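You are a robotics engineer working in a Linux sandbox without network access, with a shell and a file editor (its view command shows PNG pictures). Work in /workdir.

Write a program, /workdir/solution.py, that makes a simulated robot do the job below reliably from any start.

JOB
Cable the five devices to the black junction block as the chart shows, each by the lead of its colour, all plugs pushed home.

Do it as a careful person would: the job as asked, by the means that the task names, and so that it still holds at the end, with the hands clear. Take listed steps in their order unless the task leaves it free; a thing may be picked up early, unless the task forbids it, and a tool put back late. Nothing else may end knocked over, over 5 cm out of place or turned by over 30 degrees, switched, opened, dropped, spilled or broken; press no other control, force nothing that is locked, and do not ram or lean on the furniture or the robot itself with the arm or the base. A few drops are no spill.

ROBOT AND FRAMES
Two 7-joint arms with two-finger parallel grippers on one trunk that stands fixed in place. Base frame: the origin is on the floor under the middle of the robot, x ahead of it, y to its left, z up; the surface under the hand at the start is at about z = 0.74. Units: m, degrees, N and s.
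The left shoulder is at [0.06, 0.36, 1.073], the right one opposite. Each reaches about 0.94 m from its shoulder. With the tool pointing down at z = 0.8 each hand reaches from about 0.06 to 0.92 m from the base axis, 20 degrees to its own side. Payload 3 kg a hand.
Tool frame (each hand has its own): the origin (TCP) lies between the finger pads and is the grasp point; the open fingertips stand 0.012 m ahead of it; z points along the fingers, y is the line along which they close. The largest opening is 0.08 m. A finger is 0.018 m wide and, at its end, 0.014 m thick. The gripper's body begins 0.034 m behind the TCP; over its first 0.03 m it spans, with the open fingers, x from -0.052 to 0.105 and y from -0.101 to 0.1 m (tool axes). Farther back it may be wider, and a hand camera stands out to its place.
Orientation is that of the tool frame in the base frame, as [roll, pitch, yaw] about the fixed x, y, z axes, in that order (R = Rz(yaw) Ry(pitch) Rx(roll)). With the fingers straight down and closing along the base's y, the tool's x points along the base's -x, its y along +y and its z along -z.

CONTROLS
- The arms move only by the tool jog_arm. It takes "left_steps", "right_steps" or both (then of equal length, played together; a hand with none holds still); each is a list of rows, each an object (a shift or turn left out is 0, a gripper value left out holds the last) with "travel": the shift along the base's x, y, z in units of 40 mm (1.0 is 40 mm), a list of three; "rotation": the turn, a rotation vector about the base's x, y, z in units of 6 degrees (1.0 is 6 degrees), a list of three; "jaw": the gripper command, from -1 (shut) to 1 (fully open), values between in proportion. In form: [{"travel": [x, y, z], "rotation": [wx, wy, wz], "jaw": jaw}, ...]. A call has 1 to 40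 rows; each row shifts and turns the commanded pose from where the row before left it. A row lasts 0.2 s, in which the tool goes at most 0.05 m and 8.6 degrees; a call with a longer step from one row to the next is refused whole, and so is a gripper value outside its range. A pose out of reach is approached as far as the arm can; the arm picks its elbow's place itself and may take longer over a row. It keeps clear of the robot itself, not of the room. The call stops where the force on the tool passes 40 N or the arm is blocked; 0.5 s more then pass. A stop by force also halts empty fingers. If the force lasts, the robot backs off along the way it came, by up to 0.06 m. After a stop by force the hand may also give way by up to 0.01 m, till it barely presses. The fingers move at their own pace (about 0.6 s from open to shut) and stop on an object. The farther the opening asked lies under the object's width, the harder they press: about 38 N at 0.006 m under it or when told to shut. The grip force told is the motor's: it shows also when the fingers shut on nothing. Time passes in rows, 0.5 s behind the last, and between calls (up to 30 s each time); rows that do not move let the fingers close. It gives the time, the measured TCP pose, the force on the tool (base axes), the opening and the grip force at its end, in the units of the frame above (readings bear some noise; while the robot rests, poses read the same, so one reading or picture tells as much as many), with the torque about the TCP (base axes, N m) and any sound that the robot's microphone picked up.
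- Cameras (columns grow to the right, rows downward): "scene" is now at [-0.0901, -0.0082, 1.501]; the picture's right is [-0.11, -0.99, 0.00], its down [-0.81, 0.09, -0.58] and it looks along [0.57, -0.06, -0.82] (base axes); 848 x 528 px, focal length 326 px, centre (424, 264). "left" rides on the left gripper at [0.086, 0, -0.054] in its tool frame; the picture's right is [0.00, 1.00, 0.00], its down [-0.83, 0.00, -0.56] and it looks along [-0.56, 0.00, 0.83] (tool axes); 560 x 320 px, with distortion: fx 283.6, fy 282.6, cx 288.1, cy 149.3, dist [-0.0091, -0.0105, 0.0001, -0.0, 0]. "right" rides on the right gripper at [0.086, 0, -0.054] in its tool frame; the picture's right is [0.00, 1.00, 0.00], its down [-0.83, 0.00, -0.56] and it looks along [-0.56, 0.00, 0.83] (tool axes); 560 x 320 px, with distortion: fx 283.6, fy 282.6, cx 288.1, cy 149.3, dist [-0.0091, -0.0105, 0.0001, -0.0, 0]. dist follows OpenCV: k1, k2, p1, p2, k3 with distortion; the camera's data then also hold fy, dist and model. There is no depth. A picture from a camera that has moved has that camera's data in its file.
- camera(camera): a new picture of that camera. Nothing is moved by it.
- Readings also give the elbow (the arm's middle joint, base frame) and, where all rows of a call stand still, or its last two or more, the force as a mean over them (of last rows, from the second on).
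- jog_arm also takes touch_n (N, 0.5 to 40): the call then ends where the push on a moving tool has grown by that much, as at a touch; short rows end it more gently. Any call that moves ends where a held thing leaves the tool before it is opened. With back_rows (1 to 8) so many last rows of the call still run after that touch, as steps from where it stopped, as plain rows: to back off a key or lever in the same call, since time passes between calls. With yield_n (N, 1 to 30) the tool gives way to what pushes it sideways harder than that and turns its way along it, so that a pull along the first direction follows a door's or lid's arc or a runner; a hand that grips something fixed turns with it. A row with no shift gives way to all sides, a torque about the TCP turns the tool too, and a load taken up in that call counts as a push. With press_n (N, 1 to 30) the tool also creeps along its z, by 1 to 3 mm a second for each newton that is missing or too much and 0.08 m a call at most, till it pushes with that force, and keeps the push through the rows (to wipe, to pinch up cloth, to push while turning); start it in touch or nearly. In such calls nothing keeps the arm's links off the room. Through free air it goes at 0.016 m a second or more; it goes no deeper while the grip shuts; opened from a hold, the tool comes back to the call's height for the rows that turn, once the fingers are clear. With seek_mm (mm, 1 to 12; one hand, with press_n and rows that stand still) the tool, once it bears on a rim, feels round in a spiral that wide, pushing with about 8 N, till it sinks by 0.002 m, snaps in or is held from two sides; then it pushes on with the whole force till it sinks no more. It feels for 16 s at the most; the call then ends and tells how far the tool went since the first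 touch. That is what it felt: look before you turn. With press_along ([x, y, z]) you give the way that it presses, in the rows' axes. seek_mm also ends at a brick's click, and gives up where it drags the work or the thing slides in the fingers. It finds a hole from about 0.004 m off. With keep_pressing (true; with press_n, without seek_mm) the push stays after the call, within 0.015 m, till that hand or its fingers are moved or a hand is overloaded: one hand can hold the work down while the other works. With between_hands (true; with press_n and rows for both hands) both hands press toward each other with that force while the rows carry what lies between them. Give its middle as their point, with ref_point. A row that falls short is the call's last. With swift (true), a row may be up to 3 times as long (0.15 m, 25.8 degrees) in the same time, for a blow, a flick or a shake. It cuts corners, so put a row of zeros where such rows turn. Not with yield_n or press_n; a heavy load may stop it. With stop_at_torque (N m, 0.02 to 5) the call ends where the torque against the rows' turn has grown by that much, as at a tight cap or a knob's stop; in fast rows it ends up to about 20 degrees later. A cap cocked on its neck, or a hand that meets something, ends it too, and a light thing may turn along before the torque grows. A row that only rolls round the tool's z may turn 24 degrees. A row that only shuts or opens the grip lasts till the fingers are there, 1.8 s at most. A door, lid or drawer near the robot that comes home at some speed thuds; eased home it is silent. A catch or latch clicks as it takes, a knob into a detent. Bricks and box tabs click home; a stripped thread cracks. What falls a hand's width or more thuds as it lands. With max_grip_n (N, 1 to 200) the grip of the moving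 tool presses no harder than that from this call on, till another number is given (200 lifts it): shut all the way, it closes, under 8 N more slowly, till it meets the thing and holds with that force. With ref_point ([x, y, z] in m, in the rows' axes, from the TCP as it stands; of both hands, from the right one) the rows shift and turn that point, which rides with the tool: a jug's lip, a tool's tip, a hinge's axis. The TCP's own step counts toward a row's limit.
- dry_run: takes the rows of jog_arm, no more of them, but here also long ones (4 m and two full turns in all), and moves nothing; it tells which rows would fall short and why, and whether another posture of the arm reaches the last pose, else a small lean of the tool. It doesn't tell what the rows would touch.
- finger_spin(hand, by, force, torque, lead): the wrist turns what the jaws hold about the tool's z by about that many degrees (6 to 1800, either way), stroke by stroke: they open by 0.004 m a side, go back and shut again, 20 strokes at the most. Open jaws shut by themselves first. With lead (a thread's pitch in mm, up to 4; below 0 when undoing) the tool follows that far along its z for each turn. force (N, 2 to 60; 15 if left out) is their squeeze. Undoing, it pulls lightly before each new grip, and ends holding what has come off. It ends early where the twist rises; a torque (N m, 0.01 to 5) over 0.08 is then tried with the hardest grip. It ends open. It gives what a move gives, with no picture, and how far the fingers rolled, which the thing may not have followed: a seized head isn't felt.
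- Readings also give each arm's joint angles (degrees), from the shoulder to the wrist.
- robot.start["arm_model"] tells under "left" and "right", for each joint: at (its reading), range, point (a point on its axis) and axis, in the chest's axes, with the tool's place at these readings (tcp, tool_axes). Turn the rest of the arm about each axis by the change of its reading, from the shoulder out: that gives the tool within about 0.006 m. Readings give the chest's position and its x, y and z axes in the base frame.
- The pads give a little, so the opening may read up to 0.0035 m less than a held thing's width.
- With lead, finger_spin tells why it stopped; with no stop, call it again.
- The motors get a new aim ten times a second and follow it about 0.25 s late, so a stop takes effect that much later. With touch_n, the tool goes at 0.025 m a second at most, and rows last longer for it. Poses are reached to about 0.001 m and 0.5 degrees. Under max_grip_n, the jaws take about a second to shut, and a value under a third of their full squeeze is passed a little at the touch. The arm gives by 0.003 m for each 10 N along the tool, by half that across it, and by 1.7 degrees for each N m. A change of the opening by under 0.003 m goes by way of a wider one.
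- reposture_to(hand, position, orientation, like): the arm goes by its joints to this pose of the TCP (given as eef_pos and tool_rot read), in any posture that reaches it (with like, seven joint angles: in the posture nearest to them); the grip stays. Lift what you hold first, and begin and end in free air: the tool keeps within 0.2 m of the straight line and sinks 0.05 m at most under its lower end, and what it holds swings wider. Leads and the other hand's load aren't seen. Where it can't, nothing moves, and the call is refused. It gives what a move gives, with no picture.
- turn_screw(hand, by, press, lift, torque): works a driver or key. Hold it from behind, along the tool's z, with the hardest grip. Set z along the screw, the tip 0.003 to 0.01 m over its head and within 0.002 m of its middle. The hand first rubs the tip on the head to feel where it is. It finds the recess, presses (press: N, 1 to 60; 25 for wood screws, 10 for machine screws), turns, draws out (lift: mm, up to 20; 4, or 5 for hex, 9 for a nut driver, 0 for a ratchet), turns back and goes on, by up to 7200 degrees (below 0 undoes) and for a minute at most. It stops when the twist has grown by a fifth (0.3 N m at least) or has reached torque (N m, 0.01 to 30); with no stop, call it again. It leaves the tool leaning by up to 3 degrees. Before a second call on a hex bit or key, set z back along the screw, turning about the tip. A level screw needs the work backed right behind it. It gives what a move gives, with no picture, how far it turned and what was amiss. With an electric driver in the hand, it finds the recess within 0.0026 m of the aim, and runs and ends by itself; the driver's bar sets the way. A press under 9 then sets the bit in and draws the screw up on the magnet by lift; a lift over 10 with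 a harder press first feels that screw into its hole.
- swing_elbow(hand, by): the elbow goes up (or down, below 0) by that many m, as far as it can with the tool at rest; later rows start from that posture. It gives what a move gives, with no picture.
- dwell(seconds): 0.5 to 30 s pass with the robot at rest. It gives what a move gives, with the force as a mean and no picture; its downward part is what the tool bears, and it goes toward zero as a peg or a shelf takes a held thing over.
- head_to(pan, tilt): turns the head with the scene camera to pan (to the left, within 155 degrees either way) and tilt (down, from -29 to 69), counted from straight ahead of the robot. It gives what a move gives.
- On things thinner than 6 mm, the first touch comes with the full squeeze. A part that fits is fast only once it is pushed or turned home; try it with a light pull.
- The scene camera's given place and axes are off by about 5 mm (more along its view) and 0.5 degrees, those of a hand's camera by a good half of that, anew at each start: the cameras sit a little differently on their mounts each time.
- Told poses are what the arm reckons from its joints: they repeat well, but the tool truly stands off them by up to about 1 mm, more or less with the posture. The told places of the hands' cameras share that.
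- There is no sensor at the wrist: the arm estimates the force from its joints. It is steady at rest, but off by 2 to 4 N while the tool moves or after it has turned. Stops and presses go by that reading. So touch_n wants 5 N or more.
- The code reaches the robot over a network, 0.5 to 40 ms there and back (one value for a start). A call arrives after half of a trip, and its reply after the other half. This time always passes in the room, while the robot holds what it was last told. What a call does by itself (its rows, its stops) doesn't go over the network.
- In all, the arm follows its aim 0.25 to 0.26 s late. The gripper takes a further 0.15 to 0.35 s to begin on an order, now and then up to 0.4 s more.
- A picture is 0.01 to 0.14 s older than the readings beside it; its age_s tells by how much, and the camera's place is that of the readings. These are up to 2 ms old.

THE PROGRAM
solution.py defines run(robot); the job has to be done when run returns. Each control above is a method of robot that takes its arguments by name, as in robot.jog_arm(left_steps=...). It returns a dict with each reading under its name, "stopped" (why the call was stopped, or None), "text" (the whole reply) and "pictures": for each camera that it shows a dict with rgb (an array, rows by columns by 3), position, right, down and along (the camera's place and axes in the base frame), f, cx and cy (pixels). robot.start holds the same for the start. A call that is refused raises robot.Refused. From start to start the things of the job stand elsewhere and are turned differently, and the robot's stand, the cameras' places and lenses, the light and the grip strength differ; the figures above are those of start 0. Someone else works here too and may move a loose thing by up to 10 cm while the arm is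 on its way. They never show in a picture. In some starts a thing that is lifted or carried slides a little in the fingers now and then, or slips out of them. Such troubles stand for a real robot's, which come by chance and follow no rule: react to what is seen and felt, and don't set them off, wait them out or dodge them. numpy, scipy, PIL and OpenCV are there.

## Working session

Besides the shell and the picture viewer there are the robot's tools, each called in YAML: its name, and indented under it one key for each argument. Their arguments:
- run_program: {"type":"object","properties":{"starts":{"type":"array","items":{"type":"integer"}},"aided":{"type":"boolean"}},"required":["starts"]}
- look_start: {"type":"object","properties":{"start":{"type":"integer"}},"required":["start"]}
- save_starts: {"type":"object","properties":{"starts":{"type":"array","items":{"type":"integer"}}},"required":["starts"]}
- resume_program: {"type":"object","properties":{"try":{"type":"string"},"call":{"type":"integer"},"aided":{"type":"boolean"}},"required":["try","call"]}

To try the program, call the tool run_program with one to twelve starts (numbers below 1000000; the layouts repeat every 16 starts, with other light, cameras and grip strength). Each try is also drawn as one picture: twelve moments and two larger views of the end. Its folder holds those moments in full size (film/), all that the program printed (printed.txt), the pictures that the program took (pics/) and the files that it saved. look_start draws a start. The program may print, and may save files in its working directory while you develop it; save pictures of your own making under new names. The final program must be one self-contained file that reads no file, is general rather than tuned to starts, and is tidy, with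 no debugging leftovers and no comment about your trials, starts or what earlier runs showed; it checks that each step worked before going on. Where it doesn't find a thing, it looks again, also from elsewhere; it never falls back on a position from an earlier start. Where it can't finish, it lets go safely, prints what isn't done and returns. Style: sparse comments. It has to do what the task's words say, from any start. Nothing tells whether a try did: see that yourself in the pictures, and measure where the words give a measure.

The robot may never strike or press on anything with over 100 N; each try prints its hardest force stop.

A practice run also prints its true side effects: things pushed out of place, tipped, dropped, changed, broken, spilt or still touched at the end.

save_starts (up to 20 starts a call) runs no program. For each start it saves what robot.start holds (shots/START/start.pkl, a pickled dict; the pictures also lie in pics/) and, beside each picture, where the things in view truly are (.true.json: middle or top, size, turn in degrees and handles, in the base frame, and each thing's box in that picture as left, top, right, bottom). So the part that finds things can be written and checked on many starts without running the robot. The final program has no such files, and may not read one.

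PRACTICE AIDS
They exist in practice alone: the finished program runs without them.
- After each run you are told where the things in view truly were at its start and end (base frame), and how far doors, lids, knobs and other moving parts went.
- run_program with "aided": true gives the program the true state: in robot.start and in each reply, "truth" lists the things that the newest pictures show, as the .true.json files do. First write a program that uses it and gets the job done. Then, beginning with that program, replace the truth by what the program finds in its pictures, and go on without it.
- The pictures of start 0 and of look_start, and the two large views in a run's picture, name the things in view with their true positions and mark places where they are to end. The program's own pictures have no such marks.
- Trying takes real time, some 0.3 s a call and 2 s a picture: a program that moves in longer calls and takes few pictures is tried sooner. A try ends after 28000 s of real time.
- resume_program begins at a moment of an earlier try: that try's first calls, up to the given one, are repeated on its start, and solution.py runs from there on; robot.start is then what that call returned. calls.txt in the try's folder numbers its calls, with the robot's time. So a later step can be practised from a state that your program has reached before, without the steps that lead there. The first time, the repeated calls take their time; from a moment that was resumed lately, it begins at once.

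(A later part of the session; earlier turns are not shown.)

View /workdir/tmp/s_070_start105.png

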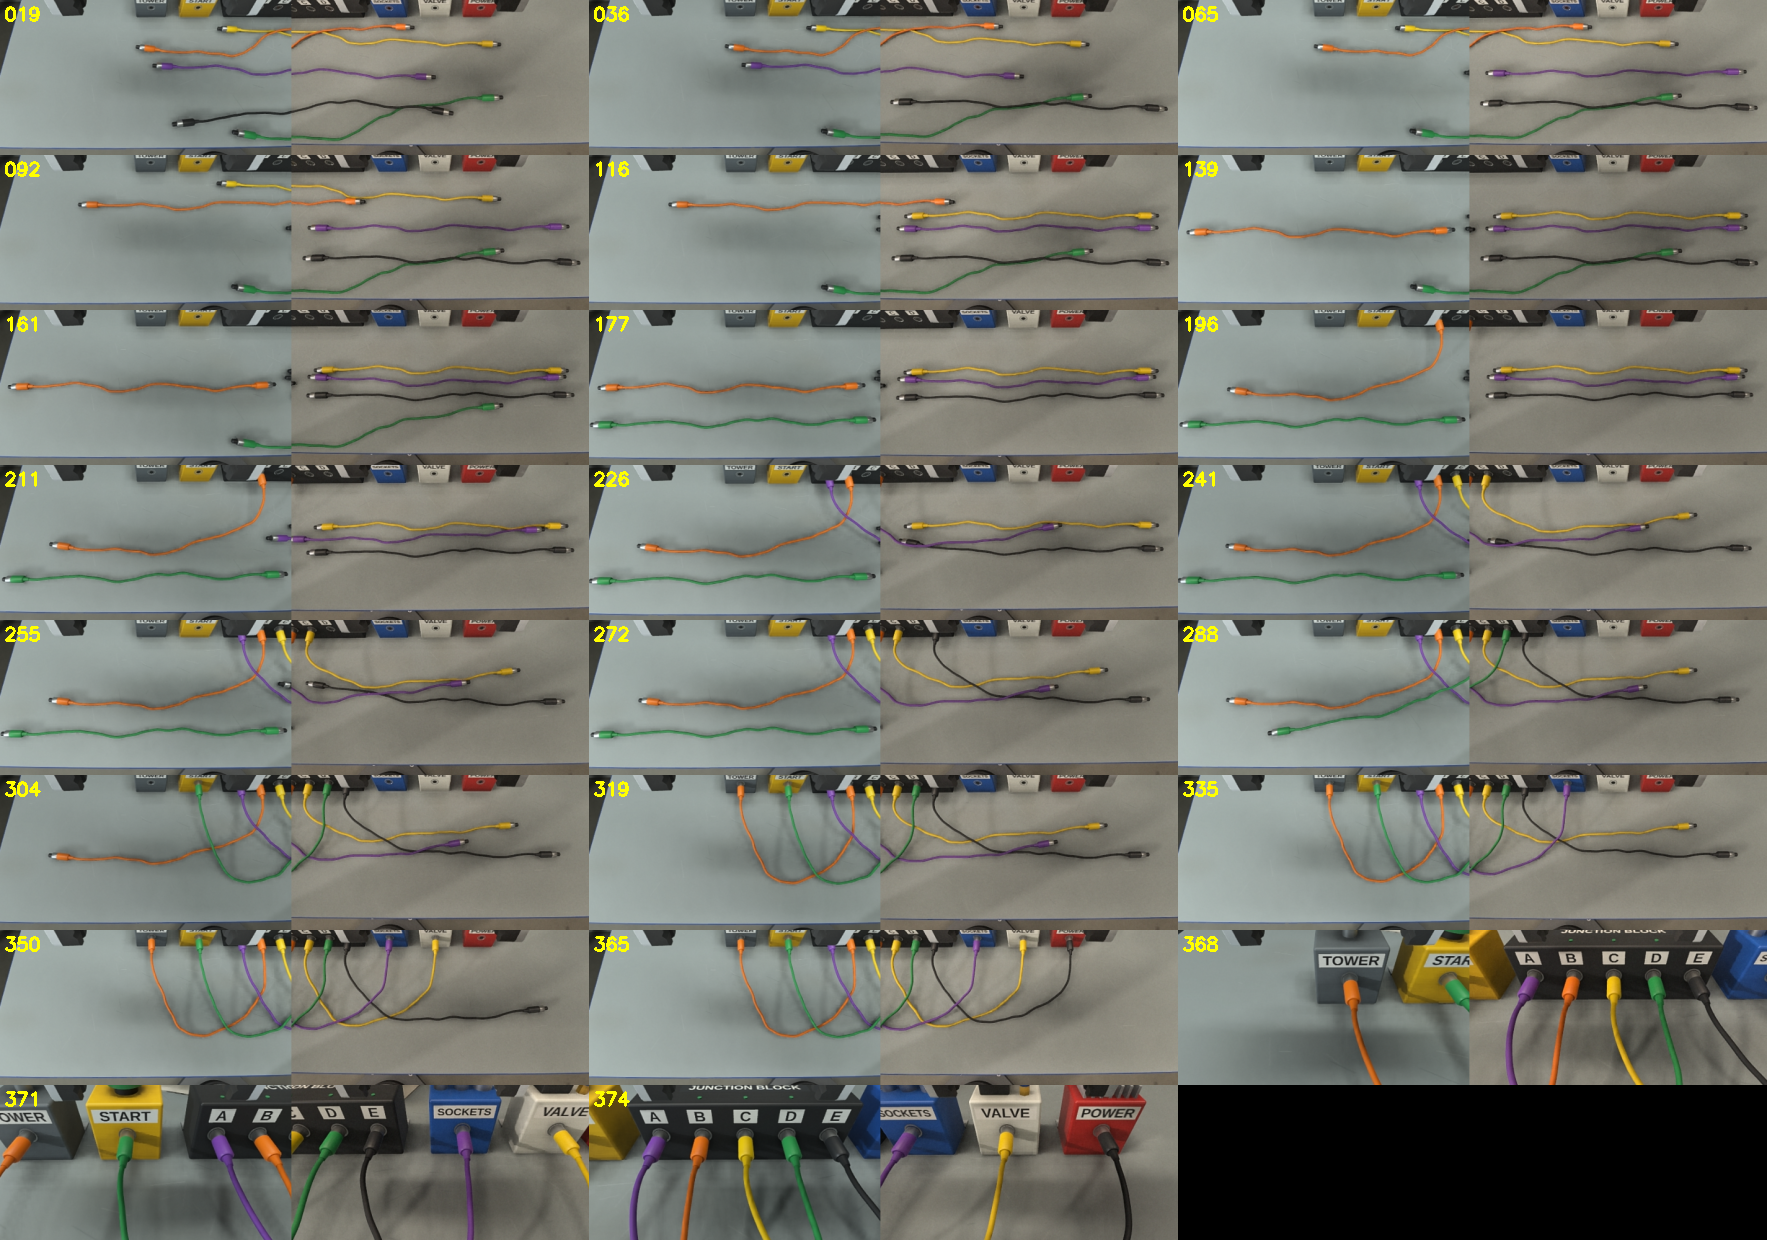

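View /workdir/tmp/s_070_start95.png

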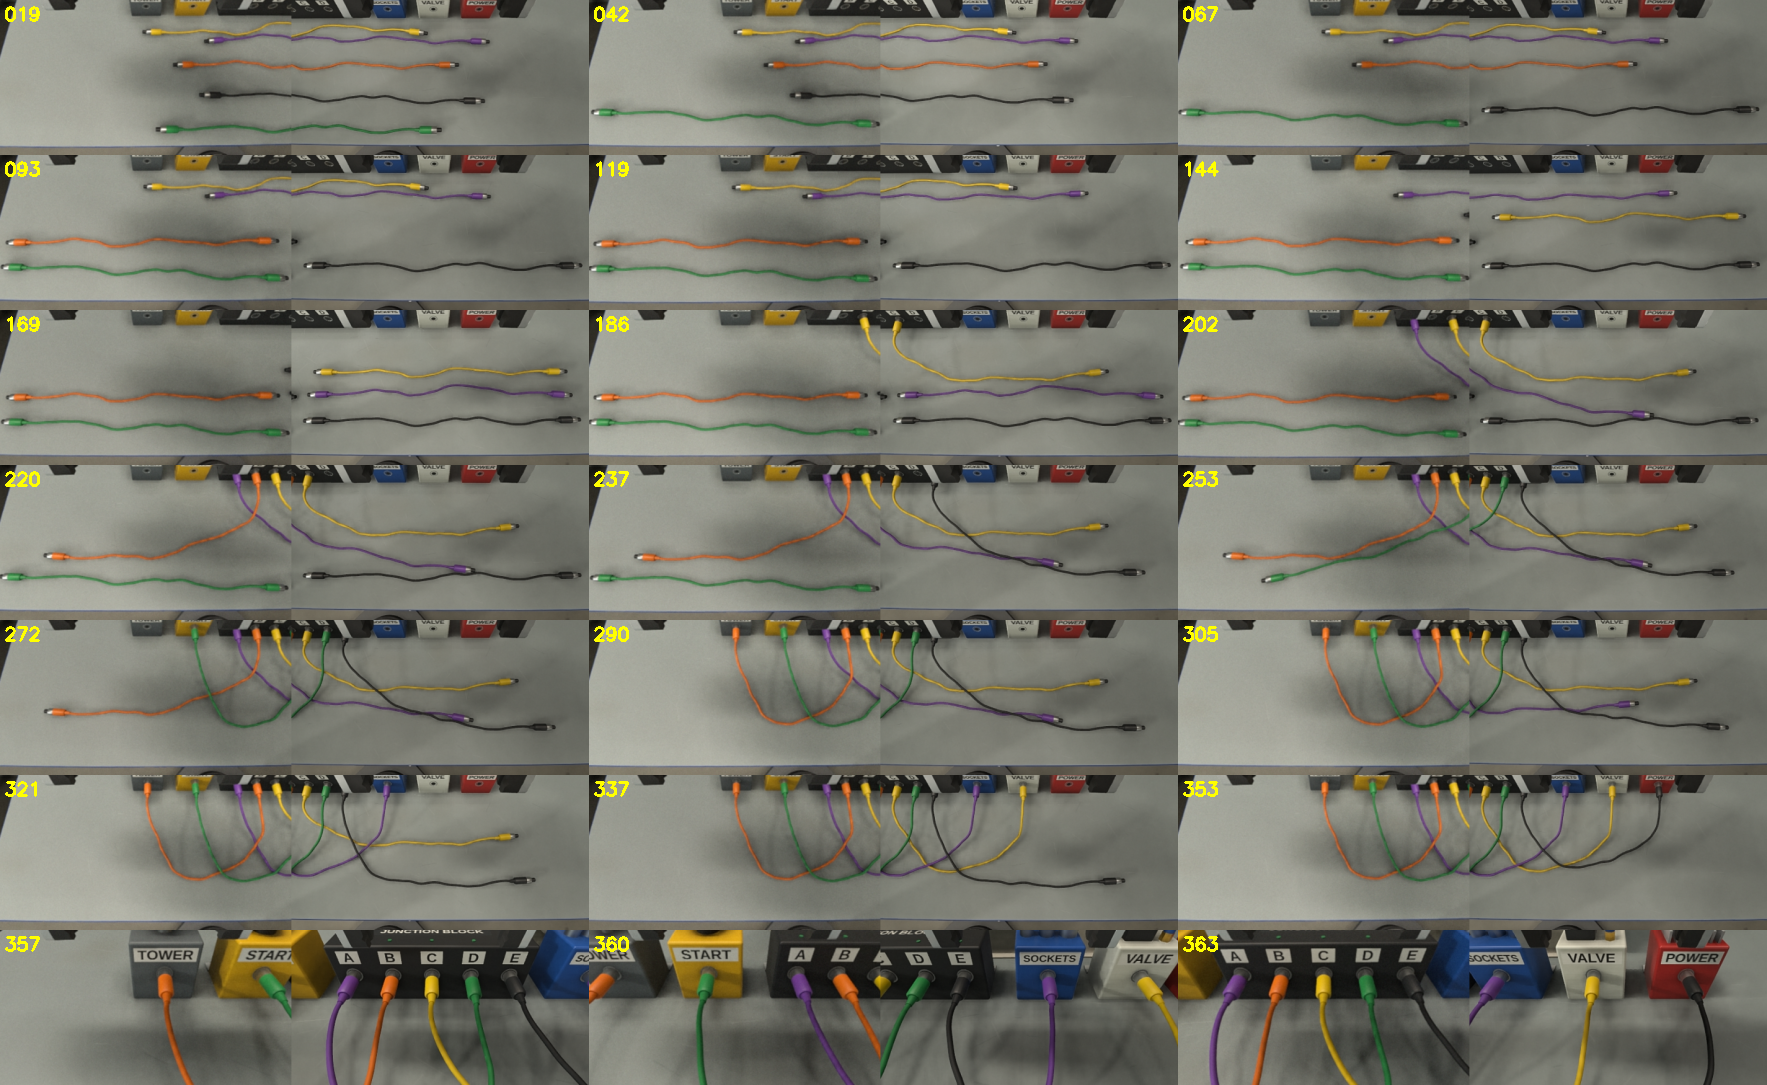

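View /workdir/tmp/s_070_start122.png

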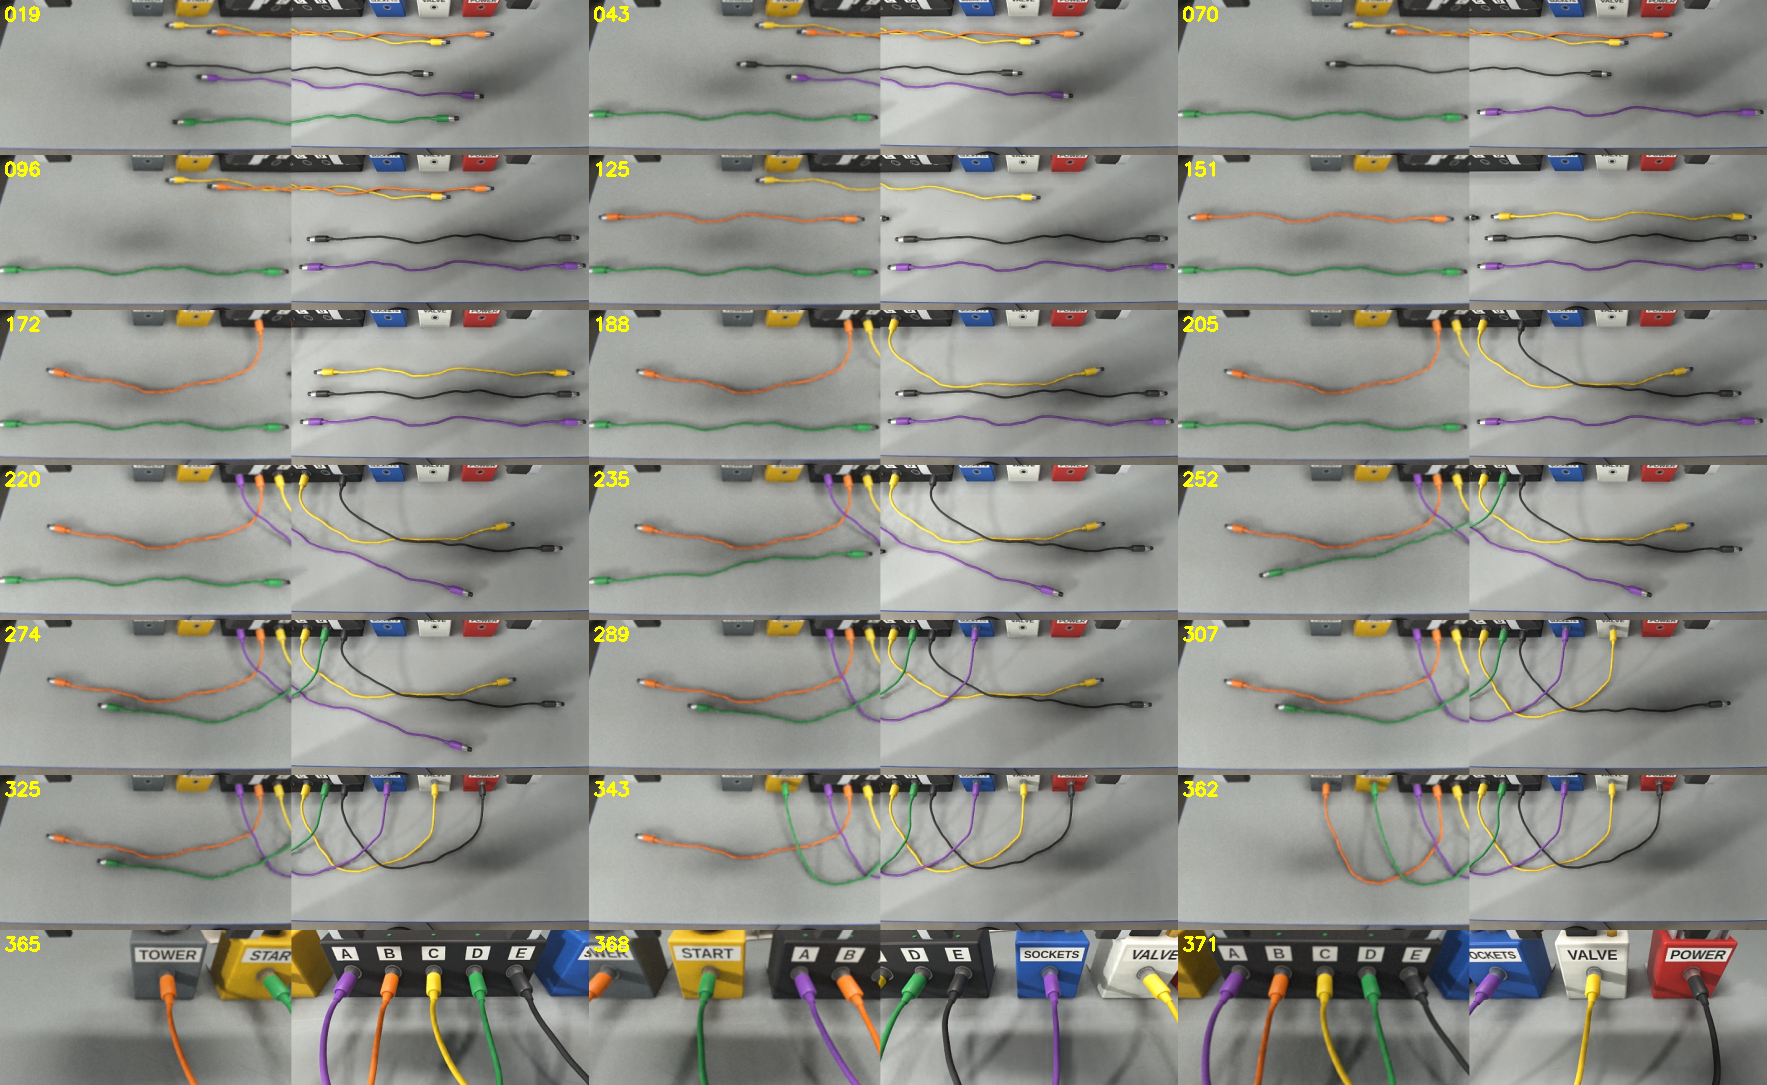

